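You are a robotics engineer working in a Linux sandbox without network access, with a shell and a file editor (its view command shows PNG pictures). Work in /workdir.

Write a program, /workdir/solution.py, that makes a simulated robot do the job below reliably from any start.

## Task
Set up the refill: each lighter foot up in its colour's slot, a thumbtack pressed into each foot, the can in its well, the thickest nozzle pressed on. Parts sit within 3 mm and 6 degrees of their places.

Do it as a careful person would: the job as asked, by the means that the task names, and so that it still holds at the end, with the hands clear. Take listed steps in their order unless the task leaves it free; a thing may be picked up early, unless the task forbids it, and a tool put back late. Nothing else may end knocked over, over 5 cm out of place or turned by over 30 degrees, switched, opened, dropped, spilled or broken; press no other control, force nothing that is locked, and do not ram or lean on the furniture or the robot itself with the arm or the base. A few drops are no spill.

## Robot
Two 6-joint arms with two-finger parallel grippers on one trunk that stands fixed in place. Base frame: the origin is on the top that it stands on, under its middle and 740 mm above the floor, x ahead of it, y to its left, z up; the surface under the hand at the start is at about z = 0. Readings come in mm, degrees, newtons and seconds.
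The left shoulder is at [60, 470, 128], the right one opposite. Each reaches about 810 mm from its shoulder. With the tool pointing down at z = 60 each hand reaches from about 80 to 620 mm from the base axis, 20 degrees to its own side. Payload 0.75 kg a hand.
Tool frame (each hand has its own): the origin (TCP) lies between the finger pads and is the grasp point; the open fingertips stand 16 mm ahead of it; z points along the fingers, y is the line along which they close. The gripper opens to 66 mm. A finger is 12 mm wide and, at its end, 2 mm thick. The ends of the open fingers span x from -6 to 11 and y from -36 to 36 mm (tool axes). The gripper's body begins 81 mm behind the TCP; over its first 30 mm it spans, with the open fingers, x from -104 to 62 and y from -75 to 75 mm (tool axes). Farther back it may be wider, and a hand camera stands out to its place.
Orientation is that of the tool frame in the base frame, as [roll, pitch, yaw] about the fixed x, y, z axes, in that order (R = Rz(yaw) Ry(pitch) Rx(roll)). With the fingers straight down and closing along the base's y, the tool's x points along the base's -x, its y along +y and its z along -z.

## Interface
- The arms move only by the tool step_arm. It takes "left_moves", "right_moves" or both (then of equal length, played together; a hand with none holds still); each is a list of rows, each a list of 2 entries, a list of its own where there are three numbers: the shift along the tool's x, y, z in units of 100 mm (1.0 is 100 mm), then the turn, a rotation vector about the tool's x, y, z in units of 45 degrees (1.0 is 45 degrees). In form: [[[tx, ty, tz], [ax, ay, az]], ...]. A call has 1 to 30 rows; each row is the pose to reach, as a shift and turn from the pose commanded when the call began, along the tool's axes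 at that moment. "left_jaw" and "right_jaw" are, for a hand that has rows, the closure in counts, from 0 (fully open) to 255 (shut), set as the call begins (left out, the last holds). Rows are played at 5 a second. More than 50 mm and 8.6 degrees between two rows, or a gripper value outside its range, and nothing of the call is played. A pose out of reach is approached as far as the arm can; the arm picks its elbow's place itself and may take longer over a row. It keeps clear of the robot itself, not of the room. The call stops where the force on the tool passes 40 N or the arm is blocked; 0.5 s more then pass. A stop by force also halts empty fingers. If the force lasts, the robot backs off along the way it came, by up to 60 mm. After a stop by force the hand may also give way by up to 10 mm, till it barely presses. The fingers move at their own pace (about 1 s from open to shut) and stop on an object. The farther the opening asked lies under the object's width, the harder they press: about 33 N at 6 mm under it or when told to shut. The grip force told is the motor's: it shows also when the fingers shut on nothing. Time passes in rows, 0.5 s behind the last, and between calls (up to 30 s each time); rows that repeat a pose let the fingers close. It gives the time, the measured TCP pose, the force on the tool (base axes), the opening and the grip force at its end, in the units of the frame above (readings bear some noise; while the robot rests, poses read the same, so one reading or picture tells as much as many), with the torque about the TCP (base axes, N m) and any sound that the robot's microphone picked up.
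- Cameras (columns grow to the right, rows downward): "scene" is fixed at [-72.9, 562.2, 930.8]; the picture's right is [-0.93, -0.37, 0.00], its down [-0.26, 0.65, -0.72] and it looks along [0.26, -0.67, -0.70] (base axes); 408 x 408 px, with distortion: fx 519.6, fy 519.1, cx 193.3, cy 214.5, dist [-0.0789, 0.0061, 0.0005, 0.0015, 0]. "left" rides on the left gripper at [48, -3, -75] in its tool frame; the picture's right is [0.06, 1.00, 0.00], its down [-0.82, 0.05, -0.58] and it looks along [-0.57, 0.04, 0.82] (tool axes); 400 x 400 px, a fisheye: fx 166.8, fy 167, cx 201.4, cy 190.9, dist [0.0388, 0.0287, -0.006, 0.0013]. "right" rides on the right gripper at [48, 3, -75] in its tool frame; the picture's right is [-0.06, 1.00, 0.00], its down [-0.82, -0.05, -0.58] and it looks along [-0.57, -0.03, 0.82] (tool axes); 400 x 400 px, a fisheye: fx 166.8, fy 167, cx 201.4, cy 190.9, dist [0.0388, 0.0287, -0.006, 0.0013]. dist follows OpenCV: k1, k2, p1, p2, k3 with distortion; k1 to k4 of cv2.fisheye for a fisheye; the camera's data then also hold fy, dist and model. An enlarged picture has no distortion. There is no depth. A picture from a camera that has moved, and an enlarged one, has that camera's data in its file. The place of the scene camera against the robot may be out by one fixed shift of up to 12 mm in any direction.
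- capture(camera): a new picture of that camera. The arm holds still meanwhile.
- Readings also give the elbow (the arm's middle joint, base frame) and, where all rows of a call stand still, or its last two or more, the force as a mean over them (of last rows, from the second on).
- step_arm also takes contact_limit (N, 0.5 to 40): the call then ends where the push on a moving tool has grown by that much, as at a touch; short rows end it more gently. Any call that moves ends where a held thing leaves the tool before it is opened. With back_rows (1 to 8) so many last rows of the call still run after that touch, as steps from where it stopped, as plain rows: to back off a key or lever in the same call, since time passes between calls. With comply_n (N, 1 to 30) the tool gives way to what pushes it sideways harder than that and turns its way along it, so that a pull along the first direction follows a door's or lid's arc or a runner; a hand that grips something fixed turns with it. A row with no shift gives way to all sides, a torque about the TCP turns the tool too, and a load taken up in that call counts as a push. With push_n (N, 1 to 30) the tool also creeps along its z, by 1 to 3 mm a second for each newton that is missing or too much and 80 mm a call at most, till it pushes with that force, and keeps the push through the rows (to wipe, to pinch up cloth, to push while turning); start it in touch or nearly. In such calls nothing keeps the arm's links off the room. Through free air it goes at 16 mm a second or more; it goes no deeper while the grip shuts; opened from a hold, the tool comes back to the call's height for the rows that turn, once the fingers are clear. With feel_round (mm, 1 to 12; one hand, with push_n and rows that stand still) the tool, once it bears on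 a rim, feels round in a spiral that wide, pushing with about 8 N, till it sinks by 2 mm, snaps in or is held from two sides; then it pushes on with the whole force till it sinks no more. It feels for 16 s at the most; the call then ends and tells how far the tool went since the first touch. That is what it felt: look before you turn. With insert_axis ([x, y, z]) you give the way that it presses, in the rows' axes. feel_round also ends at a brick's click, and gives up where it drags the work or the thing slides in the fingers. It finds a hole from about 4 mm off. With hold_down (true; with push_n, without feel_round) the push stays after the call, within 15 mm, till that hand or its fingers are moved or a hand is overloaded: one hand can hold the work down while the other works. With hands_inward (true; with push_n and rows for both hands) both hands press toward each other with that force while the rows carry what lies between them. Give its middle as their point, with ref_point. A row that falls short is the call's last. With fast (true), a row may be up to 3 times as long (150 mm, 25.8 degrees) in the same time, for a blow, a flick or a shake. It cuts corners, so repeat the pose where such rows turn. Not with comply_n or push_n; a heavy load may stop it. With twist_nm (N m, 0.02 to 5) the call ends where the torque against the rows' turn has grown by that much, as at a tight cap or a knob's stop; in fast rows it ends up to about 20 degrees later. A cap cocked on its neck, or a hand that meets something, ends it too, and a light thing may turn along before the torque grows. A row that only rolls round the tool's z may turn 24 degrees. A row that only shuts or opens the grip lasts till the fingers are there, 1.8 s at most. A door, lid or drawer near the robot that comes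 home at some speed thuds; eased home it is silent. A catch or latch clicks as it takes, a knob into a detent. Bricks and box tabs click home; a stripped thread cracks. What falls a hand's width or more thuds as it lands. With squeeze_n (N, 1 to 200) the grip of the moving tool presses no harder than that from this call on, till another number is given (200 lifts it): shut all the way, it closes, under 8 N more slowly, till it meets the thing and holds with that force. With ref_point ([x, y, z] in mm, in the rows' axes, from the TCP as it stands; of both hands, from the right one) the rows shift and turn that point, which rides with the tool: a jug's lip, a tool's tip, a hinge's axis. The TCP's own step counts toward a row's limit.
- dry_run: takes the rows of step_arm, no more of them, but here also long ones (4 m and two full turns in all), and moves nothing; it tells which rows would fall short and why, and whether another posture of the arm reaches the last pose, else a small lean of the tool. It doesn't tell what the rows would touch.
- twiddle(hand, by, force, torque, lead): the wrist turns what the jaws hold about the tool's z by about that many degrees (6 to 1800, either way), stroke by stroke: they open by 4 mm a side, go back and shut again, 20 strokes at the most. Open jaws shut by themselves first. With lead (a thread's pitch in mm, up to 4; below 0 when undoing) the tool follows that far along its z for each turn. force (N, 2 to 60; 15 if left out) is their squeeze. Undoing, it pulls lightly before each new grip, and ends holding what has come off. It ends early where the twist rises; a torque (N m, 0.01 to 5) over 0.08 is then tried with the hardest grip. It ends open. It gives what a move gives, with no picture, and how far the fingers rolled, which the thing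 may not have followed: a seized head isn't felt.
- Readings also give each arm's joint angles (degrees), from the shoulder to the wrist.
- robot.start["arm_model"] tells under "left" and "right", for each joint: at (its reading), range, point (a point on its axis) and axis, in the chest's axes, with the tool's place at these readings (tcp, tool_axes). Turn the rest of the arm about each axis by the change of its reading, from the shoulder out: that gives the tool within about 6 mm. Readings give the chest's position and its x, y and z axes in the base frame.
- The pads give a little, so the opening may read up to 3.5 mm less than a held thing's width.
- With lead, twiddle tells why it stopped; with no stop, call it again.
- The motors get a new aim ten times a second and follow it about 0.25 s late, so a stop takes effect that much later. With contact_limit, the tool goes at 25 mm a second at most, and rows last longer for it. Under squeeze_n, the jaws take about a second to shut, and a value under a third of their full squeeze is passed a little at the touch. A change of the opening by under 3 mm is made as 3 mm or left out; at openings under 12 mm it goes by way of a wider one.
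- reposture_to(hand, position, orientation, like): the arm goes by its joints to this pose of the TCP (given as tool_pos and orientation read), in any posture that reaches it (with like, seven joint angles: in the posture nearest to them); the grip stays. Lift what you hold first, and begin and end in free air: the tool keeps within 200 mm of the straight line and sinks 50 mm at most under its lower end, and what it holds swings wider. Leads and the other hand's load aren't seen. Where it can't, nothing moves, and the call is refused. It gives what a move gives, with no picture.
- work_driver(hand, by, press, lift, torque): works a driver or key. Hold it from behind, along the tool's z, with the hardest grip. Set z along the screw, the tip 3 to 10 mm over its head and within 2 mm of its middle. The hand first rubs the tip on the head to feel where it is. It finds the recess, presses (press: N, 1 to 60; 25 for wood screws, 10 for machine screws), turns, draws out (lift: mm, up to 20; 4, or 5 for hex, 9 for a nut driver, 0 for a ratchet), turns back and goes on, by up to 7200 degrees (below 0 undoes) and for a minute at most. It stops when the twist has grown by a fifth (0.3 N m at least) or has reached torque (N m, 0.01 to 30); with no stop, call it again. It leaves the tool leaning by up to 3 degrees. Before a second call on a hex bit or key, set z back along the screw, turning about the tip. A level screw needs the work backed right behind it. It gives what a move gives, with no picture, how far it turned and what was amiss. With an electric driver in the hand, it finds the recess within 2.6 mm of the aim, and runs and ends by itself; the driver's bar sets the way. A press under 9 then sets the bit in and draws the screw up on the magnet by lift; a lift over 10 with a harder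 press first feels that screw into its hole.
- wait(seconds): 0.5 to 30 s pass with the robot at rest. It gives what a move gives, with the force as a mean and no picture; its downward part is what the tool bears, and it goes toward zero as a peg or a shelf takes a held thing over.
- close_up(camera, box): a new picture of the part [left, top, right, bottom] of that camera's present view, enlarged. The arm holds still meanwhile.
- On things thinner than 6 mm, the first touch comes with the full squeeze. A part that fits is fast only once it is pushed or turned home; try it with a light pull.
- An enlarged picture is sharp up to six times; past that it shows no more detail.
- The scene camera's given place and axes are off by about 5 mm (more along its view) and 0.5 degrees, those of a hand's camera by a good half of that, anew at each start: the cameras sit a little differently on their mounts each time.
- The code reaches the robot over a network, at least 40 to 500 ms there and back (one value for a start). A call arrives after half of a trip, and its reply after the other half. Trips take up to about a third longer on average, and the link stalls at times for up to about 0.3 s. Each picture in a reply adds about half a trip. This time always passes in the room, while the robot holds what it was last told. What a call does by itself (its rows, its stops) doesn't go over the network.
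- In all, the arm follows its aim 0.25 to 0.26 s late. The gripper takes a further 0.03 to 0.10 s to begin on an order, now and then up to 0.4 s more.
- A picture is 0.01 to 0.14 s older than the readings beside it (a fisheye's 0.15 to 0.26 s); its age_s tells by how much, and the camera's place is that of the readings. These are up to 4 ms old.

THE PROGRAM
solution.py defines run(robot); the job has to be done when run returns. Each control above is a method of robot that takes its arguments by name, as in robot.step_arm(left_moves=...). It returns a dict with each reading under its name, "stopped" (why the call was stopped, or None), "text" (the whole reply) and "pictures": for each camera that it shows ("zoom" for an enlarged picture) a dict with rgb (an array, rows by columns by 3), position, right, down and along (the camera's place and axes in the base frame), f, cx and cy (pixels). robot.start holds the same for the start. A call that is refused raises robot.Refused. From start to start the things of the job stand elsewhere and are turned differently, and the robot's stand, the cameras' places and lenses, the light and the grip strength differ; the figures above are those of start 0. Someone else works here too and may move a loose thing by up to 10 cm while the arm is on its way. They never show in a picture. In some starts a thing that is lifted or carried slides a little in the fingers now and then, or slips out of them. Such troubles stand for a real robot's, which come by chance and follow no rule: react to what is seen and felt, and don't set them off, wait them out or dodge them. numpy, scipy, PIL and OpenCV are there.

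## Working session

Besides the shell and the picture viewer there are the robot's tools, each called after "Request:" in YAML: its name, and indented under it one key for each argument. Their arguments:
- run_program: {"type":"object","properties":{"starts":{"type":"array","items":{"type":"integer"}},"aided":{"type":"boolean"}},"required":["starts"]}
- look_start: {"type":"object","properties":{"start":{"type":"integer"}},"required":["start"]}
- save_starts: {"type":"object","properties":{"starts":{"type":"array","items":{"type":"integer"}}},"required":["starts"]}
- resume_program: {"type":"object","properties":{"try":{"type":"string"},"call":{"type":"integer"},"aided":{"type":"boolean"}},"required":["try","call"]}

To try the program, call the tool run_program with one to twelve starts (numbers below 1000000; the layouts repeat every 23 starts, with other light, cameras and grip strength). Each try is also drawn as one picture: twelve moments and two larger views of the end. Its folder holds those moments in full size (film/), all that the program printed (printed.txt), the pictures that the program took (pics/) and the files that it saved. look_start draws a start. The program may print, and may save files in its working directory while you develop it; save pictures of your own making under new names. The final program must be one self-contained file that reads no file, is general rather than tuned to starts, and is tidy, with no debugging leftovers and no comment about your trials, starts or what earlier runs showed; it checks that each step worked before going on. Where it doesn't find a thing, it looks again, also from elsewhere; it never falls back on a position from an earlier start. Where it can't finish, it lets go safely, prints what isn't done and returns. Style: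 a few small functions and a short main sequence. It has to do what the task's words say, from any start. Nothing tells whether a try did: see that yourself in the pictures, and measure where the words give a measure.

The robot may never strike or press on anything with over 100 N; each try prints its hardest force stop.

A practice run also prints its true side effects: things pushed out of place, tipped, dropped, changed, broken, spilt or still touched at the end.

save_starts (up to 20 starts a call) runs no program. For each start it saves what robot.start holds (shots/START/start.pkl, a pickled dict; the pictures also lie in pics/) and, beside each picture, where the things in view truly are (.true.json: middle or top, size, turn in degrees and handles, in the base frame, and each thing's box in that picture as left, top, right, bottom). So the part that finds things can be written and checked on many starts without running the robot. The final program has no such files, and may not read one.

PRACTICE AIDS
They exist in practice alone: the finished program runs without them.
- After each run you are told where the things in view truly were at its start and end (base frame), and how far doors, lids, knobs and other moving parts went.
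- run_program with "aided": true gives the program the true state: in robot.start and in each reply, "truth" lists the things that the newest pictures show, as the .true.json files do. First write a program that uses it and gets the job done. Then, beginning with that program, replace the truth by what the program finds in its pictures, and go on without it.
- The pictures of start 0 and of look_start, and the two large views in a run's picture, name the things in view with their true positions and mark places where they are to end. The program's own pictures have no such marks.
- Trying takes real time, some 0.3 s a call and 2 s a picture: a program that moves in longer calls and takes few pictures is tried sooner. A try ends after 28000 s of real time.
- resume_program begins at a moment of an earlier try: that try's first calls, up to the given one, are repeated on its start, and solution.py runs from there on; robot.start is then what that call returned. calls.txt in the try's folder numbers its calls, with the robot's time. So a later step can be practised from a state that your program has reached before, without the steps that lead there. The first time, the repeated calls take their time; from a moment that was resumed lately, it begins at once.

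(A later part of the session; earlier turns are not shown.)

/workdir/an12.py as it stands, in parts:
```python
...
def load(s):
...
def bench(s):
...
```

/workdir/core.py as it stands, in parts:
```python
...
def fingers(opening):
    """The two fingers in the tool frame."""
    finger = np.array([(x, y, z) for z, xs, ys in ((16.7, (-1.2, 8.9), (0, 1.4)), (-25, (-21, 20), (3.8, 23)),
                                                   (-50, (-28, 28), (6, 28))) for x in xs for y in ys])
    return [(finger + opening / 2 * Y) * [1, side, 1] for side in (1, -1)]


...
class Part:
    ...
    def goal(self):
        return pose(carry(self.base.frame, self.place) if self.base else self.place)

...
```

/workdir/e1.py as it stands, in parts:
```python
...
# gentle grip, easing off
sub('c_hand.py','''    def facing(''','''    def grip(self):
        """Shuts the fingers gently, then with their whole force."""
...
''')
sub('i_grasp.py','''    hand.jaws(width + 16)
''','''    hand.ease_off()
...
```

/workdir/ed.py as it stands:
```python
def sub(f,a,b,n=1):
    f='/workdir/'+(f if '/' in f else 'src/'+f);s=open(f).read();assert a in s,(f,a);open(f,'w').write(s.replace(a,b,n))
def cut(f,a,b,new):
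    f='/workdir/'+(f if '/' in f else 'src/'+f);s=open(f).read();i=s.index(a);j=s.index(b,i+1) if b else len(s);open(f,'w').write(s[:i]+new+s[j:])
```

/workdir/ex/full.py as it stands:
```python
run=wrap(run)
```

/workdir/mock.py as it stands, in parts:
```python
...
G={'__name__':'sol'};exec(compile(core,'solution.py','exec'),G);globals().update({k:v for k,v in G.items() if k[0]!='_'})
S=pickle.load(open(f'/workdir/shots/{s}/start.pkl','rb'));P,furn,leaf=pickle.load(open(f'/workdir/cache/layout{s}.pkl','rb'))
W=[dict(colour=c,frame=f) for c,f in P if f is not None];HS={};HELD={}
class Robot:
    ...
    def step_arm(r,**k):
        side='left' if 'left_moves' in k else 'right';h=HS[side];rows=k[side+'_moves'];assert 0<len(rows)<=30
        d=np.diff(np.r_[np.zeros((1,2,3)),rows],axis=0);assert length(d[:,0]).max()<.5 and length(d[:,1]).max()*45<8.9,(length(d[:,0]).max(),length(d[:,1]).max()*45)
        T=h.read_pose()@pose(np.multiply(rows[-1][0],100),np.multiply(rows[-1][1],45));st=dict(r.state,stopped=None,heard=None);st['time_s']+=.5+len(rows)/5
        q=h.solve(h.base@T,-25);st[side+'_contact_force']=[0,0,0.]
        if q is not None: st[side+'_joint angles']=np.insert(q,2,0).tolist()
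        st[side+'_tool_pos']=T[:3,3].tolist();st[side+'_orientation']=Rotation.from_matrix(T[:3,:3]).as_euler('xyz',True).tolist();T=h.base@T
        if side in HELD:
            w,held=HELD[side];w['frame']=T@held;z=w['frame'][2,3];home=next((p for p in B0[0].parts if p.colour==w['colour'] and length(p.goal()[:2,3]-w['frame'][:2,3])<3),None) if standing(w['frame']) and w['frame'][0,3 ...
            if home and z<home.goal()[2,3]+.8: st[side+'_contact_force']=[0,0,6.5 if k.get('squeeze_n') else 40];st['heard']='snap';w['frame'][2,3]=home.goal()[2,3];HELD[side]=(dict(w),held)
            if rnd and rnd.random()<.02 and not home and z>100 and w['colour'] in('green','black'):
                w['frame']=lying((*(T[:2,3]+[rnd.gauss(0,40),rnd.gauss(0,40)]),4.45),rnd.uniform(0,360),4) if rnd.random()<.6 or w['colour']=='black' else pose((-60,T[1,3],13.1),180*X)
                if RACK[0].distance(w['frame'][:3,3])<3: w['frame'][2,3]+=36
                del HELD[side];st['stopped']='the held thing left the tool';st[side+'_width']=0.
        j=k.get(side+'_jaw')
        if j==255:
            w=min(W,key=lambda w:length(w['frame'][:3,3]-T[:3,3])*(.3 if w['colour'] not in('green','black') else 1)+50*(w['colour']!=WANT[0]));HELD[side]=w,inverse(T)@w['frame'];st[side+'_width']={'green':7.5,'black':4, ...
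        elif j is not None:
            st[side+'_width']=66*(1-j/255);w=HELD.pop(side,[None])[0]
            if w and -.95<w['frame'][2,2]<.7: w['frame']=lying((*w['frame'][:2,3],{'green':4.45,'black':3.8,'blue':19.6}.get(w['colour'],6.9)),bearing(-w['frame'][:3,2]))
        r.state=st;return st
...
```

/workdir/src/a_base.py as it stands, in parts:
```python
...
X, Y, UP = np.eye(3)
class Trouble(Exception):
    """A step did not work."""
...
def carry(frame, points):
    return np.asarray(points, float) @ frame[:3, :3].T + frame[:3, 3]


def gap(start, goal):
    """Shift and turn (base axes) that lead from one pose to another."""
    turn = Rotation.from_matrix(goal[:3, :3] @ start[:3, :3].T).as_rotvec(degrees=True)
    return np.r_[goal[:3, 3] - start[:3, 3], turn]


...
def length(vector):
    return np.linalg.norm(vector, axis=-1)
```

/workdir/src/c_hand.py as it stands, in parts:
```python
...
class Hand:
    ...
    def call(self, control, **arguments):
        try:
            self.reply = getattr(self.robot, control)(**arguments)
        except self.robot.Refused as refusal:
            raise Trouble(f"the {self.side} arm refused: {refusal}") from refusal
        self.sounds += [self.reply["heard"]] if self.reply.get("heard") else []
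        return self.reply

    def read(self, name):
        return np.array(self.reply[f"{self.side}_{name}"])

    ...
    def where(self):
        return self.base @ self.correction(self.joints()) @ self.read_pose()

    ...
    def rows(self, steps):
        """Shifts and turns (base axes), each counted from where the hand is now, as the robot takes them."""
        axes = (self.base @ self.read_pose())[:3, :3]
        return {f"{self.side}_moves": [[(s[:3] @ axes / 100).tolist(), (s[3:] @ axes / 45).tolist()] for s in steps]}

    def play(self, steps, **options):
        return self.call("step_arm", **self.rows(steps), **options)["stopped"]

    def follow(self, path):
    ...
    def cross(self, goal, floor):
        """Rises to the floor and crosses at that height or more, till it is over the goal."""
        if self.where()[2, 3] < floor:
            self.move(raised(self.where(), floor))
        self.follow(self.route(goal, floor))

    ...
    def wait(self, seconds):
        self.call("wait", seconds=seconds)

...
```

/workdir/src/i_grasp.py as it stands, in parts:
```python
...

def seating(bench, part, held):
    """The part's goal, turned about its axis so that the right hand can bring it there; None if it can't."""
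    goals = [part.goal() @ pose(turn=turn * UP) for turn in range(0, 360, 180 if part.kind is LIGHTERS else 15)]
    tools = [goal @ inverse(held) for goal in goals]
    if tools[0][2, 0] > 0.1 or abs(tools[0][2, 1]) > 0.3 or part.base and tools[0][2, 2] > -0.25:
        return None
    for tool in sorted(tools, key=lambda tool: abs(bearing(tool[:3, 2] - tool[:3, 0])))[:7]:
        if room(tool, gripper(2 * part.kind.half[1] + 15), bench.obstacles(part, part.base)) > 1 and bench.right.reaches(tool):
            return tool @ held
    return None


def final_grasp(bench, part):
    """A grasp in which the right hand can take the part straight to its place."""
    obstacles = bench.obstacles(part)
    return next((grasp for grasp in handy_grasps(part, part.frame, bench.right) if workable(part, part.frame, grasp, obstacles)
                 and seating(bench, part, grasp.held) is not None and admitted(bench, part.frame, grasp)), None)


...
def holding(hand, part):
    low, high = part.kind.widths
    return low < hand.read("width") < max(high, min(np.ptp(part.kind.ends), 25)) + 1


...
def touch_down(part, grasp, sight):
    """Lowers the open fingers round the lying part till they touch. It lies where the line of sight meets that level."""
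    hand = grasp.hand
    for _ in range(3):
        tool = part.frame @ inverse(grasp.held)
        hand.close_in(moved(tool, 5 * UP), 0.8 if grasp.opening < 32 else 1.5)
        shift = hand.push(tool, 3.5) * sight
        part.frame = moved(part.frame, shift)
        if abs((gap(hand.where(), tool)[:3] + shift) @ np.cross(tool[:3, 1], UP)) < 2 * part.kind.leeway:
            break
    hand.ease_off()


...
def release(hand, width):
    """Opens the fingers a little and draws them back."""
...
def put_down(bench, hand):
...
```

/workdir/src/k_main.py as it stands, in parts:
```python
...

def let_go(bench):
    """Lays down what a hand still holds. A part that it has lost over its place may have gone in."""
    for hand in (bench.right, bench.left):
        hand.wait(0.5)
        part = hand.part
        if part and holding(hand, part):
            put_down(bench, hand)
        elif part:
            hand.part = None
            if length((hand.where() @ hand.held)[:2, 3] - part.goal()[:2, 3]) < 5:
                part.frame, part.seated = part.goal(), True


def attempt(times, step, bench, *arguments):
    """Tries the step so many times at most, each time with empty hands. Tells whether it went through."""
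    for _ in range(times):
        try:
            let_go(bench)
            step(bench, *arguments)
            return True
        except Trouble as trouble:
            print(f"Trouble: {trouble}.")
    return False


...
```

```bash
cd /workdir; python - <<'E'
from ed import *
sub('c_hand.py','''        return self.call("step_arm", **self.rows(steps), **options)["stopped"]
''','''        stopped = self.call("step_arm", **self.rows(steps), **options)["stopped"]
        if stopped and "left the tool" in stopped:
            raise Trouble(f"the {self.side} hand has lost its hold")
        return stopped
''')
sub('i_grasp.py','def seating(bench, part, held):','def seating(bench, part, held, slope=0.2):')
sub('i_grasp.py','''so that the right hand can bring it there; None if it can't."""''','''so that the right hand can bring it there; None if it can't.
    Over another part the fingers have to slope down."""''')
sub('i_grasp.py','tools[0][2, 2] > -0.25','tools[0][2, 2] > -slope')
sub('i_grasp.py','and seating(bench, part, grasp.held) is not None','and seating(bench, part, grasp.held, 0.3) is not None')
cut('k_main.py','def let_go(bench):','def attempt(','''def let_go(bench):
    """Lays down what a hand still holds, or draws it back from where it was stopped.
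    A part that it has lost over its place may have gone in."""
    for hand in (bench.right, bench.left):
        hand.wait(0.5)
        part = hand.part
        if part and holding(hand, part):
            put_down(bench, hand)
        elif not hand.resting and hand.read("width") < 60:
            if part and length((hand.where() @ hand.held)[:2, 3] - part.goal()[:2, 3]) < 5:
                part.frame, part.seated = part.goal(), True
            release(hand, hand.read("width"))


''')
E
./build.sh ex/full.py; python - <<'E'
import re
s=open('/workdir/mock.py').read()
s=s.replace("P,furn,leaf=pickle.load(open(f'/workdir/cache/layout{s}.pkl','rb'))","P,furn,leaf=pickle.load(open(f'/workdir/cache/layout{s%23}.pkl','rb'))")
open('/workdir/mock.py','w').write(s)
E
(timeout 500 python mock.py 26 > tmp/o1.txt 2>&1; timeout 300 python mock.py 10 3 >> tmp/o1.txt 2>&1 ) & (timeout 560 python mock.py 36 5 > tmp/o2.txt 2>&1;  timeout 300 python mock.py 42 7 >> tmp/o2.txt 2>&1); wait; cat tmp/o1.txt; echo; cat tmp/o2.txt
```

```text
2456 #1752  PRINT Trouble: the red lighter doesn't sit well in the hand.
2558 #1826  PRINT Trouble: the red lighter doesn't sit well in the hand.
2658 #1899  PRINT Trouble: the red lighter doesn't sit well in the hand.
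2941 #2080  PRINT Trouble: the black nozzle on the blue can doesn't sit well in the hand.
3054 #2158  PRINT Trouble: the black nozzle on the blue can doesn't sit well in the hand.
3165 #2237  PRINT Trouble: the black nozzle on the blue can doesn't sit well in the hand.
3275 #2315  PRINT Trouble: the black nozzle on the blue can doesn't sit well in the hand.
3389 #2394  PRINT Trouble: the black nozzle on the blue can doesn't sit well in the hand.
3509 #2474  PRINT Trouble: the black nozzle on the blue can doesn't sit well in the hand.
3630 #2556  PRINT Trouble: the black nozzle on the blue can doesn't sit well in the hand.
3732 #2624  PRINT Not done: the purple lighter, the yellow lighter, the red lighter, the green thumbtack on the purple lighter, the green th
3732 #2624  end real 144 cpu 144
1674 #1225  PRINT Trouble: the red lighter doesn't sit well in the hand.
1777 #1299  PRINT Trouble: the red lighter doesn't sit well in the hand.
1878 #1374  PRINT Trouble: the green thumbtack on the yellow lighter doesn't sit well in the hand.
1978 #1450  PRINT Trouble: the green thumbtack on the yellow lighter doesn't sit well in the hand.
2081 #1525  PRINT Trouble: the green thumbtack on the yellow lighter doesn't sit well in the hand.
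2184 #1600  PRINT Trouble: the green thumbtack on the yellow lighter doesn't sit well in the hand.
2284 #1676  PRINT Trouble: the green thumbtack on the yellow lighter doesn't sit well in the hand.
2304 #1685  PRINT Trouble: the right hand has lost its hold.
2559 #1869  PRINT Trouble: the green thumbtack on the yellow lighter doesn't sit well in the hand.
2664 #1945  PRINT Trouble: the green thumbtack on the yellow lighter doesn't sit well in the hand.
3014 #2199  PRINT Not done: the purple lighter, the red lighter, the green thumbtack on the purple lighter, the green thumbtack on the yello
3014 #2199  end real 102 cpu 102

2288 #1658  PRINT Trouble: the red lighter doesn't sit well in the hand.
2388 #1731  PRINT Trouble: the red lighter doesn't sit well in the hand.
2489 #1804  PRINT Trouble: the red lighter doesn't sit well in the hand.
2718 #1972  PRINT Trouble: the black nozzle on the blue can doesn't sit well in the hand.
2819 #2048  PRINT Trouble: the black nozzle on the blue can doesn't sit well in the hand.
2924 #2125  PRINT Trouble: the black nozzle on the blue can doesn't sit well in the hand.
3027 #2202  PRINT Trouble: the black nozzle on the blue can doesn't sit well in the hand.
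3133 #2278  PRINT Trouble: the black nozzle on the blue can doesn't sit well in the hand.
3245 #2357  PRINT Trouble: the black nozzle on the blue can doesn't sit well in the hand.
3397 #2447  PRINT Trouble: the black nozzle on the blue can doesn't sit well in the hand.
3486 #2512  PRINT Not done: the purple lighter, the yellow lighter, the red lighter, the green thumbtack on the purple lighter, the green th
3486 #2512  end real 177 cpu 176
2271 #1596  PRINT Trouble: the red lighter doesn't sit well in the hand.
2375 #1669  PRINT Trouble: the red lighter doesn't sit well in the hand.
2473 #1741  PRINT Trouble: the red lighter doesn't sit well in the hand.
2789 #1965  PRINT Trouble: the black nozzle on the blue can doesn't sit well in the hand.
2882 #2031  PRINT Trouble: the right hand has lost its hold.
3130 #2209  PRINT Trouble: the black nozzle on the blue can doesn't sit well in the hand.
3240 #2287  PRINT Trouble: the black nozzle on the blue can doesn't sit well in the hand.
3356 #2365  PRINT Trouble: the black nozzle on the blue can doesn't sit well in the hand.
3476 #2446  PRINT Trouble: the black nozzle on the blue can doesn't sit well in the hand.
3574 #2512  PRINT Trouble: the right hand has lost its hold.
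3634 #2558  PRINT Not done: the purple lighter, the yellow lighter, the red lighter, the green thumbtack on the purple lighter, the green th
3634 #2558  end real 135 cpu 135
```

```bash
cd /workdir; python - <<'E'
from ed import *
sub('i_grasp.py','''        if abs((gap(hand.where(), tool)[:3] + shift) @ np.cross(tool[:3, 1], UP)) < 2 * part.kind.leeway:
''','''        miss = (gap(hand.where(), tool)[:3] + shift) @ np.cross(tool[:3, 1], UP)
        if abs(miss) < 2 * part.kind.leeway or shift[2] < -3:
''')
sub('./mock.py',"        if side in HELD:\n","        if carry(T,np.vstack(fingers(20)))[:,2].min()<.2: st[side+'_contact_force']=[0,0,6.]\n        if side in HELD:\n")
E
./build.sh ex/full.py;(timeout 500 python mock.py 26 > tmp/o1.txt 2>&1; timeout 300 python mock.py 10 3 >> tmp/o1.txt 2>&1 ) & (timeout 560 python mock.py 36 5 > tmp/o2.txt 2>&1;  timeout 300 python mock.py 42 7 >> tmp/o2.txt 2>&1); wait; cat tmp/o1.txt | tail -8; echo; cat tmp/o2.txt | tail -8
```

```text
1552 #1126  PRINT The refill is set up.
1552 #1126  end real 67 cpu 67
1349 #998  PRINT The refill is set up.
1349 #998  end real 50 cpu 50

 936 #675  PRINT Trouble: the right hand has lost its hold.
1692 #1259  PRINT The refill is set up.
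1692 #1259  end real 98 cpu 98
1481 #1084  PRINT The refill is set up.
1481 #1084  end real 55 cpu 55
```

Request:
run_program:
  starts: [23,24,25,26,27,28,30,31,32,33,39,42]

```text
start 23: the program ran to its end; ended at 3816 s after 1818 calls; force stops 0; side effects: none; picture: runs/040_start23/film.png
truly, at the start (base frame, mm): empty lighter middle [218.0, -355.0, 7.0], turned 16.0 degrees; empty lighter middle [330.0, -376.0, 7.0], turned -4.0 degrees; empty lighter middle [400.0, -356.0, 7.0], turned 30.0 degrees; small gas can middle [280.0, -154.0, 70.0], turned 87.0 degrees; thumbtack middle [166.0, -63.0, 4.0], turned -92.0 degrees; thumbtack middle [171.0, 10.0, 4.0], turned -29.0 degrees; burner tube middle [335.0, 295.0, 104.0], turned -90.0 degrees; wind shield middle [335.0, 295.0, 109.0], turned -90.0 degrees; scrap tray middle [265.0, 455.0, 9.0], turned -90.0 degrees; bench burner middle [335.0, 295.0, 38.0], turned -90.0 degrees; burner leaflet middle [614.0, 325.0, 133.0], turned -90.0 degrees; sooty jet middle [295.0, 165.0, 21.0], turned -90.0 degrees; new jet middle [255.0, 165.0, 21.0], turned -90.0 degrees; light switch rocker middle [736.0, -500.0, 453.0], turned to 7.0 degrees (shut -7.0, open 7.0)
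truly, at the end (base frame, mm): empty lighter middle [362.0, -125.0, 47.0], turned 90.0 degrees; empty lighter middle [362.0, -175.0, 47.0], turned 90.0 degrees; empty lighter middle [361.0, -75.0, 47.0], turned 90.0 degrees; small gas can middle [355.0, -240.0, 76.0], turned 70.0 degrees; thumbtack middle [361.0, -75.0, 89.0], turned 163.0 degrees; thumbtack middle [362.0, -125.0, 89.0], turned 166.0 degrees; thumbtack middle [362.0, -175.0, 89.0], turned -139.0 degrees; thick adapter nozzle middle [355.0, -240.0, 146.0], turned -154.0 degrees; burner tube middle [335.0, 295.0, 104.0], turned -90.0 degrees; wind shield middle [335.0, 295.0, 109.0], turned -90.0 degrees; scrap tray middle [265.0, 455.0, 9.0], turned -90.0 degrees; bench burner middle [335.0, 295.0, 38.0], turned -90.0 degrees; burner leaflet middle [614.0, 325.0, 133.0], turned -90.0 degrees; sooty jet middle [295.0, 165.0, 21.0], turned -90.0 degrees; refill leaflet middle [552.0, -159.0, 133.0], turned -90.0 degrees; new jet middle [255.0, 165.0, 21.0], turned -90.0 degrees
truly, parts that move: light switch rocker turns from -7 (shut) to 7 (open) degrees: 7 at the start, 7 to 7 on the way, 7 at the end

start 24: the program ran to its end; ended at 2383 s after 1377 calls; force stops 0; side effects: none; picture: runs/040_start24/film.png
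truly, at the start (base frame, mm): empty lighter middle [199.0, -361.0, 7.0], turned -25.0 degrees; empty lighter middle [286.0, -357.0, 7.0], turned -6.0 degrees; empty lighter middle [422.0, -429.0, 7.0], turned -3.0 degrees; small gas can middle [424.0, -151.0, 70.0], turned -13.0 degrees; thumbtack middle [266.0, -7.0, 4.0], turned -141.0 degrees; thumbtack middle [213.0, -46.0, 4.0], turned -86.0 degrees; burner tube middle [335.0, 295.0, 104.0], turned -90.0 degrees; wind shield middle [335.0, 295.0, 109.0], turned -90.0 degrees; scrap tray middle [265.0, 455.0, 9.0], turned -90.0 degrees; bench burner middle [335.0, 295.0, 38.0], turned -90.0 degrees; burner leaflet middle [614.0, 325.0, 133.0], turned -90.0 degrees; sooty jet middle [295.0, 165.0, 21.0], turned -90.0 degrees; new jet middle [255.0, 165.0, 21.0], turned -90.0 degrees; light switch rocker middle [736.0, -500.0, 453.0], turned to 7.0 degrees (shut -7.0, open 7.0)
truly, at the end (base frame, mm): empty lighter middle [361.0, -125.0, 47.0], turned 90.0 degrees; empty lighter middle [361.0, -175.0, 47.0], turned 88.0 degrees; empty lighter middle [361.0, -75.0, 47.0], turned 90.0 degrees; small gas can middle [356.0, -240.0, 76.0], turned -14.0 degrees; thumbtack middle [362.0, -125.0, 89.0], turned 165.0 degrees; thumbtack middle [361.0, -75.0, 89.0], turned 135.0 degrees; thumbtack middle [362.0, -175.0, 89.0], turned -134.0 degrees; thick adapter nozzle middle [356.0, -240.0, 146.0], turned 35.0 degrees; burner tube middle [335.0, 295.0, 104.0], turned -90.0 degrees; wind shield middle [335.0, 295.0, 109.0], turned -90.0 degrees; scrap tray middle [265.0, 455.0, 9.0], turned -90.0 degrees; bench burner middle [335.0, 295.0, 38.0], turned -90.0 degrees; burner leaflet middle [614.0, 325.0, 133.0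], turned -90.0 degrees; middling adapter nozzle middle [245.0, -190.0, 20.0], turned -90.0 degrees; refill leaflet middle [613.0, -228.0, 133.0], turned -87.0 degrees; sooty jet middle [295.0, 165.0, 21.0], turned -90.0 degrees
truly, parts that move: light switch rocker turns from -7 (shut) to 7 (open) degrees: 7 at the start, 7 to 7 on the way, 7 at the end

start 25: the program ran to its end; ended at 2186 s after 1308 calls; force stops 0; side effects: none; picture: runs/040_start25/film.png
truly, at the start (base frame, mm): empty lighter middle [216.0, -395.0, 7.0], turned 11.0 degrees; empty lighter middle [305.0, -427.0, 7.0], turned 20.0 degrees; empty lighter middle [419.0, -375.0, 7.0], turned -32.0 degrees; small gas can middle [435.0, -221.0, 70.0], turned 153.0 degrees; thumbtack middle [170.0, -65.0, 4.0], turned -38.0 degrees; thumbtack middle [154.0, -120.0, 4.0], turned -23.0 degrees; burner tube middle [335.0, 295.0, 104.0], turned -90.0 degrees; wind shield middle [335.0, 295.0, 109.0], turned -90.0 degrees; scrap tray middle [265.0, 455.0, 9.0], turned -90.0 degrees; bench burner middle [335.0, 295.0, 38.0], turned -90.0 degrees; burner leaflet middle [614.0, 325.0, 133.0], turned -90.0 degrees; sooty jet middle [295.0, 165.0, 21.0], turned -90.0 degrees; new jet middle [255.0, 165.0, 21.0], turned -90.0 degrees; refill leaflet middle [606.0, -186.0, 133.0], turned -87.0 degrees
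truly, at the end (base frame, mm): empty lighter middle [362.0, -125.0, 47.0], turned 90.0 degrees; empty lighter middle [361.0, -175.0, 47.0], turned 91.0 degrees; empty lighter middle [361.0, -75.0, 47.0], turned 92.0 degrees; small gas can middle [355.0, -240.0, 76.0], turned 154.0 degrees; thumbtack middle [361.0, -175.0, 89.0], turned 133.0 degrees; thumbtack middle [362.0, -125.0, 90.0], turned 168.0 degrees; thumbtack middle [361.0, -75.0, 89.0], turned -165.0 degrees; thick adapter nozzle middle [355.0, -240.0, 146.0], turned 66.0 degrees; burner tube middle [335.0, 295.0, 104.0], turned -90.0 degrees; wind shield middle [335.0, 295.0, 109.0], turned -90.0 degrees; scrap tray middle [265.0, 455.0, 9.0], turned -90.0 degrees; bench burner middle [335.0, 295.0, 38.0], turned -90.0 degrees; burner leaflet middle [614.0, 325.0, 133.0], turned -90.0 degrees; sooty jet middle [295.0, 165.0, 21.0], turned -90.0 degrees; new jet middle [255.0, 165.0, 21.0], turned -90.0 degrees; refill leaflet middle [606.0, -186.0, 133.0], turned -87.0 degrees
truly, parts that move: light switch rocker turns from -7 (shut) to 7 (open) degrees: 7 at the start, 7 to 7 on the way, 7 at the end

start 26: the program ran to its end; ended at 2906 s after 1685 calls; force stops 0; side effects: none; picture: runs/040_start26/film.png
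truly, at the start (base frame, mm): empty lighter middle [183.0, -277.0, 7.0], turned 42.0 degrees; empty lighter middle [314.0, -400.0, 7.0], turned -10.0 degrees; empty lighter middle [389.0, -363.0, 7.0], turned -26.0 degrees; small gas can middle [230.0, 38.0, 70.0], turned 99.0 degrees; thumbtack middle [222.0, 138.0, 4.0], turned 35.0 degrees; thumbtack middle [300.0, -29.0, 4.0], turned 163.0 degrees; sooty jet middle [295.0, 165.0, 21.0], turned -90.0 degrees; new jet middle [255.0, 165.0, 21.0], turned -90.0 degrees; middling adapter nozzle middle [245.0, -190.0, 20.0], turned -90.0 degrees; burner tube middle [335.0, 295.0, 104.0], turned -90.0 degrees; wind shield middle [335.0, 295.0, 109.0], turned -90.0 degrees; thin adapter nozzle middle [245.0, -270.0, 20.0], turned -90.0 degrees; bench burner middle [335.0, 295.0, 38.0], turned -90.0 degrees; refill leaflet middle [601.0, -163.0, 133.0], turned -96.0 degrees; light switch rocker middle [736.0, -500.0, 453.0], turned to 7.0 degrees (shut -7.0, open 7.0)
truly, at the end (base frame, mm): empty lighter middle [361.0, -125.0, 47.0], turned 92.0 degrees; empty lighter middle [361.0, -175.0, 47.0], turned 90.0 degrees; empty lighter middle [361.0, -75.0, 47.0], turned 91.0 degrees; small gas can middle [355.0, -240.0, 76.0], turned 100.0 degrees; thumbtack middle [361.0, -75.0, 89.0], turned -108.0 degrees; thumbtack middle [361.0, -125.0, 89.0], turned -138.0 degrees; thumbtack middle [361.0, -175.0, 89.0], turned -138.0 degrees; thick adapter nozzle middle [355.0, -240.0, 146.0], turned 78.0 degrees; burner tube middle [335.0, 295.0, 104.0], turned -90.0 degrees; wind shield middle [335.0, 295.0, 109.0], turned -90.0 degrees; scrap tray middle [265.0, 455.0, 9.0], turned -90.0 degrees; bench burner middle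 [335.0, 295.0, 38.0], turned -90.0 degrees; burner leaflet middle [614.0, 325.0, 133.0], turned -90.0 degrees; thin adapter nozzle middle [245.0, -270.0, 20.0], turned -90.0 degrees; middling adapter nozzle middle [245.0, -190.0, 20.0], turned -90.0 degrees; sooty jet middle [295.0, 165.0, 21.0], turned -90.0 degrees
truly, parts that move: light switch rocker turns from -7 (shut) to 7 (open) degrees: 7 at the start, 7 to 7 on the way, 7 at the end

start 27: the program ran to its end; ended at 3292 s after 1716 calls; force stops 0; side effects: none; picture: runs/040_start27/film.png
truly, at the start (base frame, mm): empty lighter middle [193.0, -343.0, 7.0], turned -25.0 degrees; empty lighter middle [269.0, -424.0, 7.0], turned -1.0 degrees; empty lighter middle [357.0, -397.0, 7.0], turned -2.0 degrees; small gas can middle [279.0, -23.0, 70.0], turned -4.0 degrees; thumbtack middle [169.0, -27.0, 4.0], turned -147.0 degrees; thumbtack middle [312.0, 39.0, 4.0], turned 29.0 degrees; burner tube middle [335.0, 295.0, 104.0], turned -90.0 degrees; wind shield middle [335.0, 295.0, 109.0], turned -90.0 degrees; scrap tray middle [265.0, 455.0, 9.0], turned -90.0 degrees; bench burner middle [335.0, 295.0, 38.0], turned -90.0 degrees; burner leaflet middle [614.0, 325.0, 133.0], turned -90.0 degrees; sooty jet middle [295.0, 165.0, 21.0], turned -90.0 degrees; refill leaflet middle [587.0, -188.0, 133.0], turned -81.0 degrees; new jet middle [255.0, 165.0, 21.0], turned -90.0 degrees
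truly, at the end (base frame, mm): empty lighter middle [361.0, -125.0, 47.0], turned 91.0 degrees; empty lighter middle [361.0, -175.0, 47.0], turned 91.0 degrees; empty lighter middle [361.0, -75.0, 47.0], turned 90.0 degrees; small gas can middle [356.0, -239.0, 76.0], turned -7.0 degrees; thumbtack middle [361.0, -175.0, 90.0], turned 161.0 degrees; thumbtack middle [361.0, -125.0, 89.0], turned 141.0 degrees; thumbtack middle [361.0, -75.0, 89.0], turned 135.0 degrees; thick adapter nozzle middle [356.0, -240.0, 147.0], turned 166.0 degrees; burner tube middle [335.0, 295.0, 104.0], turned -90.0 degrees; wind shield middle [335.0, 295.0, 109.0], turned -90.0 degrees; scrap tray middle [265.0, 455.0, 9.0], turned -90.0 degrees; bench burner middle [335.0, 295.0, 38.0], turned -90.0 degrees; burner leaflet middle [614.0, 325.0, 133.0], turned -90.0 degrees; sooty jet middle [295.0, 165.0, 21.0], turned -90.0 degrees; refill leaflet middle [587.0, -188.0, 133.0], turned -81.0 degrees; new jet middle [255.0, 165.0, 21.0], turned -90.0 degrees
truly, parts that move: light switch rocker turns from -7 (shut) to 7 (open) degrees: 7 at the start, 7 to 7 on the way, 7 at the end

start 28: the program ran to its end; ended at 2727 s after 1568 calls; force stops 0; side effects: none; picture: runs/040_start28/film.png
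truly, at the start (base frame, mm): empty lighter middle [171.0, -347.0, 7.0], turned -2.0 degrees; empty lighter middle [305.0, -470.0, 7.0], turned 23.0 degrees; empty lighter middle [381.0, -383.0, 7.0], turned -25.0 degrees; small gas can middle [290.0, -332.0, 70.0], turned -120.0 degrees; thumbtack middle [336.0, -28.0, 4.0], turned 86.0 degrees; thumbtack middle [217.0, -521.0, 4.0], turned -155.0 degrees; thumbtack middle [194.0, -38.0, 4.0], turned -58.0 degrees; thick adapter nozzle middle [212.0, -227.0, 6.0], turned -112.0 degrees; burner tube middle [335.0, 245.0, 104.0], turned -90.0 degrees; wind shield middle [335.0, 245.0, 109.0], turned -90.0 degrees; scrap tray middle [265.0, 405.0, 9.0], turned -90.0 degrees; refill leaflet middle [536.0, -328.0, 133.0], turned -91.0 degrees; bench burner middle [335.0, 245.0, 38.0], turned -90.0 degrees; burner leaflet middle [614.0, 275.0, 133.0], turned -90.0 degrees; middling adapter nozzle middle [245.0, -240.0, 20.0], turned -90.0 degrees; sooty jet middle [295.0, 115.0, 21.0], turned -90.0 degrees
truly, at the end (base frame, mm): empty lighter middle [361.0, -175.0, 47.0], turned 90.0 degrees; empty lighter middle [361.0, -225.0, 47.0], turned 91.0 degrees; empty lighter middle [361.0, -125.0, 47.0], turned 91.0 degrees; small gas can middle [355.0, -290.0, 76.0], turned -121.0 degrees; thumbtack middle [361.0, -175.0, 89.0], turned -160.0 degrees; thumbtack middle [362.0, -125.0, 89.0], turned 163.0 degrees; thumbtack middle [361.0, -225.0, 90.0], turned 166.0 degrees; thick adapter nozzle middle [355.0, -290.0, 146.0], turned -117.0 degrees; burner tube middle [335.0, 245.0, 104.0], turned -90.0 degrees; wind shield middle [335.0, 245.0, 109.0], turned -90.0 degrees; scrap tray middle [265.0, 405.0, 9.0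], turned -90.0 degrees; refill leaflet middle [536.0, -328.0, 133.0], turned -91.0 degrees; bench burner middle [335.0, 245.0, 38.0], turned -90.0 degrees; burner leaflet middle [614.0, 275.0, 133.0], turned -90.0 degrees; sooty jet middle [295.0, 115.0, 21.0], turned -90.0 degrees
truly, parts that move: light switch rocker turns from -7 (shut) to 7 (open) degrees: 7 at the start, 7 to 7 on the way, 7 at the end

start 30: the program ran to its end; ended at 2379 s after 1344 calls; force stops 0; side effects: none; picture: runs/040_start30/film.png
truly, at the start (base frame, mm): empty lighter middle [143.0, -311.0, 7.0], turned 7.0 degrees; empty lighter middle [284.0, -353.0, 7.0], turned -28.0 degrees; empty lighter middle [380.0, -365.0, 7.0], turned -11.0 degrees; small gas can middle [411.0, -127.0, 70.0], turned 45.0 degrees; thumbtack middle [151.0, -111.0, 4.0], turned -80.0 degrees; burner tube middle [335.0, 295.0, 104.0], turned -90.0 degrees; wind shield middle [335.0, 295.0, 109.0], turned -90.0 degrees; scrap tray middle [265.0, 455.0, 9.0], turned -90.0 degrees; bench burner middle [335.0, 295.0, 38.0], turned -90.0 degrees; burner leaflet middle [614.0, 325.0, 133.0], turned -90.0 degrees; sooty jet middle [295.0, 165.0, 21.0], turned -90.0 degrees; new jet middle [255.0, 165.0, 21.0], turned -90.0 degrees; refill leaflet middle [608.0, -140.0, 133.0], turned -89.0 degrees
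truly, at the end (base frame, mm): empty lighter middle [361.0, -125.0, 47.0], turned 91.0 degrees; empty lighter middle [361.0, -175.0, 47.0], turned 91.0 degrees; empty lighter middle [361.0, -75.0, 47.0], turned 90.0 degrees; small gas can middle [355.0, -240.0, 76.0], turned -45.0 degrees; thumbtack middle [361.0, -175.0, 89.0], turned 161.0 degrees; thumbtack middle [361.0, -125.0, 89.0], turned -164.0 degrees; thumbtack middle [361.0, -75.0, 89.0], turned -166.0 degrees; thick adapter nozzle middle [355.0, -240.0, 146.0], turned 44.0 degrees; burner tube middle [335.0, 295.0, 104.0], turned -90.0 degrees; wind shield middle [335.0, 295.0, 109.0], turned -90.0 degrees; scrap tray middle [265.0, 455.0, 9.0], turned -90.0 degrees; bench burner middle [335.0, 295.0, 38.0], turned -90.0 degrees; burner leaflet middle [614.0, 325.0, 133.0], turned -90.0 degrees; middling adapter nozzle middle [245.0, -190.0, 20.0], turned -90.0 degrees; sooty jet middle [295.0, 165.0, 21.0], turned -90.0 degrees; new jet middle [255.0, 165.0, 21.0], turned -90.0 degrees
truly, parts that move: light switch rocker turns from -7 (shut) to 7 (open) degrees: 7 at the start, 7 to 7 on the way, 7 at the end

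start 31: the program ran to its end; ended at 2406 s after 1416 calls; force stops 0; side effects: none; picture: runs/040_start31/film.png
truly, at the start (base frame, mm): empty lighter middle [168.0, -326.0, 7.0], turned 16.0 degrees; empty lighter middle [256.0, -386.0, 7.0], turned -24.0 degrees; empty lighter middle [370.0, -418.0, 7.0], turned -21.0 degrees; small gas can middle [357.0, 91.0, 70.0], turned -80.0 degrees; thumbtack middle [282.0, 1.0, 4.0], turned 52.0 degrees; sooty jet middle [295.0, 165.0, 21.0], turned -90.0 degrees; new jet middle [255.0, 165.0, 21.0], turned -90.0 degrees; middling adapter nozzle middle [245.0, -190.0, 20.0], turned -90.0 degrees; burner tube middle [335.0, 295.0, 104.0], turned -90.0 degrees; wind shield middle [335.0, 295.0, 109.0], turned -90.0 degrees; thin adapter nozzle middle [245.0, -270.0, 20.0], turned -90.0 degrees; refill leaflet middle [581.0, -310.0, 133.0], turned -92.0 degrees; bench burner middle [335.0, 295.0, 38.0], turned -90.0 degrees
truly, at the end (base frame, mm): empty lighter middle [361.0, -125.0, 47.0], turned 90.0 degrees; empty lighter middle [361.0, -175.0, 47.0], turned 88.0 degrees; empty lighter middle [361.0, -75.0, 47.0], turned 90.0 degrees; small gas can middle [355.0, -240.0, 76.0], turned -83.0 degrees; thumbtack middle [361.0, -175.0, 90.0], turned 167.0 degrees; thumbtack middle [361.0, -75.0, 89.0], turned -164.0 degrees; thumbtack middle [361.0, -125.0, 89.0], turned -165.0 degrees; thick adapter nozzle middle [355.0, -240.0, 146.0], turned -15.0 degrees; burner tube middle [335.0, 295.0, 104.0], turned -90.0 degrees; wind shield middle [335.0, 295.0, 109.0], turned -90.0 degrees; scrap tray middle [265.0, 455.0, 9.0], turned -90.0 degrees; bench burner middle [335.0, 295.0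, 38.0], turned -90.0 degrees; burner leaflet middle [614.0, 325.0, 133.0], turned -90.0 degrees; thin adapter nozzle middle [245.0, -270.0, 20.0], turned -90.0 degrees; refill leaflet middle [581.0, -310.0, 133.0], turned -92.0 degrees; middling adapter nozzle middle [245.0, -190.0, 20.0], turned -90.0 degrees

start 32: the program ran to its end; ended at 3042 s after 1652 calls; force stops 4, the hardest at 62 N; side effects: none; picture: runs/040_start32/film.png
truly, at the start (base frame, mm): empty lighter middle [80.0, -272.0, 7.0], turned 13.0 degrees; empty lighter middle [161.0, -356.0, 7.0], turned 2.0 degrees; empty lighter middle [249.0, -388.0, 7.0], turned -1.0 degrees; small gas can middle [125.0, -93.0, 70.0], turned -105.0 degrees; thumbtack middle [259.0, -9.0, 4.0], turned -161.0 degrees; thumbtack middle [263.0, -93.0, 4.0], turned 166.0 degrees; thumbtack middle [235.0, -210.0, 4.0], turned 63.0 degrees; thick adapter nozzle middle [307.0, -46.0, 7.0], turned -93.0 degrees; burner tube middle [285.0, 295.0, 104.0], turned -90.0 degrees; wind shield middle [285.0, 295.0, 109.0], turned -90.0 degrees; burner leaflet middle [564.0, 325.0, 133.0], turned -90.0 degrees; bench burner middle [285.0, 295.0, 38.0], turned -90.0 degrees; scrap tray middle [215.0, 455.0, 9.0], turned -90.0 degrees; refill leaflet middle [539.0, -194.0, 133.0], turned -89.0 degrees; light switch rocker middle [686.0, -500.0, 453.0], turned to 7.0 degrees (shut -7.0, open 7.0); thin adapter nozzle middle [195.0, -270.0, 20.0], turned -90.0 degrees
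truly, at the end (base frame, mm): empty lighter middle [310.0, -125.0, 47.0], turned 90.0 degrees; empty lighter middle [311.0, -176.0, 47.0], turned 91.0 degrees; empty lighter middle [311.0, -75.0, 47.0], turned 90.0 degrees; small gas can middle [305.0, -240.0, 76.0], turned -104.0 degrees; thumbtack middle [310.0, -125.0, 89.0], turned 163.0 degrees; thumbtack middle [311.0, -176.0, 89.0], turned 165.0 degrees; thumbtack middle [311.0, -75.0, 90.0], turned -169.0 degrees; thick adapter nozzle middle [305.0, -240.0, 146.0], turned -144.0 degrees; burner tube middle [285.0, 295.0, 104.0], turned -90.0 degrees; wind shield middle [285.0, 295.0, 109.0], turned -90.0 degrees; burner leaflet middle [564.0, 325.0, 133.0], turned -90.0 degrees; bench burner middle [285.0, 295.0, 38.0], turned -90.0 degrees; scrap tray middle [215.0, 455.0, 9.0], turned -90.0 degrees; thin adapter nozzle middle [195.0, -270.0, 20.0], turned -90.0 degrees; refill leaflet middle [539.0, -194.0, 133.0], turned -89.0 degrees; middling adapter nozzle middle [195.0, -190.0, 20.0], turned -90.0 degrees
truly, parts that move: light switch rocker turns from -7 (shut) to 7 (open) degrees: 7 at the start, 7 to 7 on the way, 7 at the end

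start 33: the program ran to its end; ended at 2559 s after 1416 calls; force stops 0; side effects: none; picture: runs/040_start33/film.png
truly, at the start (base frame, mm): empty lighter middle [158.0, -277.0, 7.0], turned 24.0 degrees; empty lighter middle [297.0, -405.0, 7.0], turned 7.0 degrees; empty lighter middle [375.0, -430.0, 7.0], turned 2.0 degrees; small gas can middle [279.0, 35.0, 70.0], turned 125.0 degrees; thumbtack middle [352.0, 60.0, 4.0], turned 93.0 degrees; thick adapter nozzle middle [160.0, -106.0, 6.0], turned 93.0 degrees; burner tube middle [335.0, 295.0, 104.0], turned -90.0 degrees; wind shield middle [335.0, 295.0, 109.0], turned -90.0 degrees; scrap tray middle [265.0, 455.0, 9.0], turned -90.0 degrees; bench burner middle [335.0, 295.0, 38.0], turned -90.0 degrees; burner leaflet middle [614.0, 325.0, 133.0], turned -90.0 degrees; sooty jet middle [295.0, 165.0, 21.0], turned -90.0 degrees; new jet middle [255.0, 165.0, 21.0], turned -90.0 degrees; refill leaflet middle [597.0, -137.0, 133.0], turned -88.0 degrees
truly, at the end (base frame, mm): empty lighter middle [361.0, -125.0, 47.0], turned 91.0 degrees; empty lighter middle [361.0, -175.0, 47.0], turned 90.0 degrees; empty lighter middle [362.0, -75.0, 47.0], turned 91.0 degrees; small gas can middle [355.0, -240.0, 76.0], turned 119.0 degrees; thumbtack middle [361.0, -125.0, 89.0], turned 105.0 degrees; thumbtack middle [361.0, -175.0, 89.0], turned 165.0 degrees; thumbtack middle [362.0, -75.0, 89.0], turned 136.0 degrees; thick adapter nozzle middle [355.0, -240.0, 146.0], turned 149.0 degrees; burner tube middle [335.0, 295.0, 104.0], turned -90.0 degrees; wind shield middle [335.0, 295.0, 109.0], turned -90.0 degrees; scrap tray middle [265.0, 455.0, 9.0], turned -90.0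 degrees; bench burner middle [335.0, 295.0, 38.0], turned -90.0 degrees; burner leaflet middle [614.0, 325.0, 133.0], turned -90.0 degrees; sooty jet middle [295.0, 165.0, 21.0], turned -90.0 degrees; new jet middle [255.0, 165.0, 21.0], turned -90.0 degrees; light switch rocker middle [736.0, -500.0, 453.0], turned to 7.0 degrees (shut -7.0, open 7.0)
truly, parts that move: light switch rocker turns from -7 (shut) to 7 (open) degrees: 7 at the start, 7 to 7 on the way, 7 at the end

start 39: the program ran to its end; ended at 2817 s after 1372 calls; force stops 0; side effects: none; picture: runs/040_start39/film.png
truly, at the start (base frame, mm): empty lighter middle [124.0, -293.0, 7.0], turned 2.0 degrees; empty lighter middle [184.0, -333.0, 7.0], turned 10.0 degrees; empty lighter middle [311.0, -345.0, 7.0], turned 33.0 degrees; small gas can middle [295.0, -203.0, 70.0], turned -35.0 degrees; thumbtack middle [428.0, 22.0, 4.0], turned 152.0 degrees; burner tube middle [335.0, 295.0, 104.0], turned -90.0 degrees; wind shield middle [335.0, 295.0, 109.0], turned -90.0 degrees; scrap tray middle [265.0, 455.0, 9.0], turned -90.0 degrees; bench burner middle [335.0, 295.0, 38.0], turned -90.0 degrees; burner leaflet middle [614.0, 325.0, 133.0], turned -90.0 degrees; thin adapter nozzle middle [245.0, -270.0, 20.0], turned -90.0 degrees; new jet middle [255.0, 165.0, 21.0], turned -90.0 degrees; middling adapter nozzle middle [245.0, -190.0, 20.0], turned -90.0 degrees; refill leaflet middle [588.0, -192.0, 133.0], turned -92.0 degrees; light switch rocker middle [736.0, -500.0, 453.0], turned to 7.0 degrees (shut -7.0, open 7.0)
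truly, at the end (base frame, mm): empty lighter middle [361.0, -125.0, 47.0], turned 92.0 degrees; empty lighter middle [361.0, -175.0, 47.0], turned 90.0 degrees; empty lighter middle [361.0, -75.0, 47.0], turned 90.0 degrees; small gas can middle [355.0, -240.0, 76.0], turned -29.0 degrees; thumbtack middle [361.0, -75.0, 89.0], turned 138.0 degrees; thumbtack middle [362.0, -175.0, 90.0], turned -100.0 degrees; thumbtack middle [361.0, -125.0, 89.0], turned 165.0 degrees; thick adapter nozzle middle [355.0, -240.0, 146.0], turned 149.0 degrees; burner tube middle [335.0, 295.0, 104.0], turned -90.0 degrees; wind shield middle [335.0, 295.0, 109.0], turned -90.0 degrees; scrap tray middle [265.0, 455.0, 9.0], turned -90.0 degrees; bench burner middle [335.0, 295.0, 38.0], turned -90.0 degrees; burner leaflet middle [614.0, 325.0, 133.0], turned -90.0 degrees; sooty jet middle [295.0, 165.0, 21.0], turned -90.0 degrees; refill leaflet middle [588.0, -192.0, 133.0], turned -92.0 degrees; new jet middle [255.0, 165.0, 21.0], turned -90.0 degrees
truly, parts that move: light switch rocker turns from -7 (shut) to 7 (open) degrees: 7 at the start, 7 to 7 on the way, 7 at the end

start 42: the program ran to its end; ended at 3033 s after 1652 calls; force stops 5, the hardest at 64 N; side effects: none; picture: runs/040_start42/film.png
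truly, at the start (base frame, mm): empty lighter middle [132.0, -287.0, 7.0], turned -15.0 degrees; empty lighter middle [308.0, -367.0, 7.0], turned -8.0 degrees; empty lighter middle [444.0, -322.0, 7.0], turned -17.0 degrees; small gas can middle [116.0, -66.0, 70.0], turned 162.0 degrees; thumbtack middle [407.0, 70.0, 4.0], turned 36.0 degrees; thumbtack middle [358.0, -296.0, 9.0], turned -68.0 degrees; thumbtack middle [452.0, -153.0, 4.0], turned 22.0 degrees; sooty jet middle [295.0, 165.0, 21.0], turned -90.0 degrees; new jet middle [255.0, 165.0, 21.0], turned -90.0 degrees; middling adapter nozzle middle [245.0, -190.0, 20.0], turned -90.0 degrees; burner tube middle [335.0, 295.0, 104.0], turned -90.0 degrees; wind shield middle [335.0, 295.0, 109.0], turned -90.0 degrees; refill leaflet middle [601.0, -275.0, 133.0], turned -86.0 degrees; thin adapter nozzle middle [245.0, -270.0, 20.0], turned -90.0 degrees; bench burner middle [335.0, 295.0, 38.0], turned -90.0 degrees; light switch rocker middle [736.0, -500.0, 453.0], turned to 7.0 degrees (shut -7.0, open 7.0)
truly, at the end (base frame, mm): empty lighter middle [361.0, -125.0, 47.0], turned 90.0 degrees; empty lighter middle [362.0, -175.0, 47.0], turned 90.0 degrees; empty lighter middle [361.0, -75.0, 47.0], turned 90.0 degrees; small gas can middle [355.0, -240.0, 76.0], turned 163.0 degrees; thumbtack middle [361.0, -75.0, 89.0], turned -164.0 degrees; thumbtack middle [362.0, -175.0, 89.0], turned -161.0 degrees; thumbtack middle [361.0, -125.0, 89.0], turned -154.0 degrees; thick adapter nozzle middle [355.0, -240.0, 146.0], turned -147.0 degrees; burner tube middle [335.0, 295.0, 104.0], turned -90.0 degrees; wind shield middle [335.0, 295.0, 109.0], turned -90.0 degrees; scrap tray middle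 [265.0, 455.0, 9.0], turned -90.0 degrees; bench burner middle [335.0, 295.0, 38.0], turned -90.0 degrees; burner leaflet middle [614.0, 325.0, 133.0], turned -90.0 degrees; thin adapter nozzle middle [245.0, -270.0, 20.0], turned -90.0 degrees; middling adapter nozzle middle [245.0, -190.0, 20.0], turned -90.0 degrees; refill leaflet middle [601.0, -275.0, 133.0], turned -86.0 degrees
truly, parts that move: light switch rocker turns from -7 (shut) to 7 (open) degrees: 7 at the start, 7 to 7 on the way, 7 at the end
```

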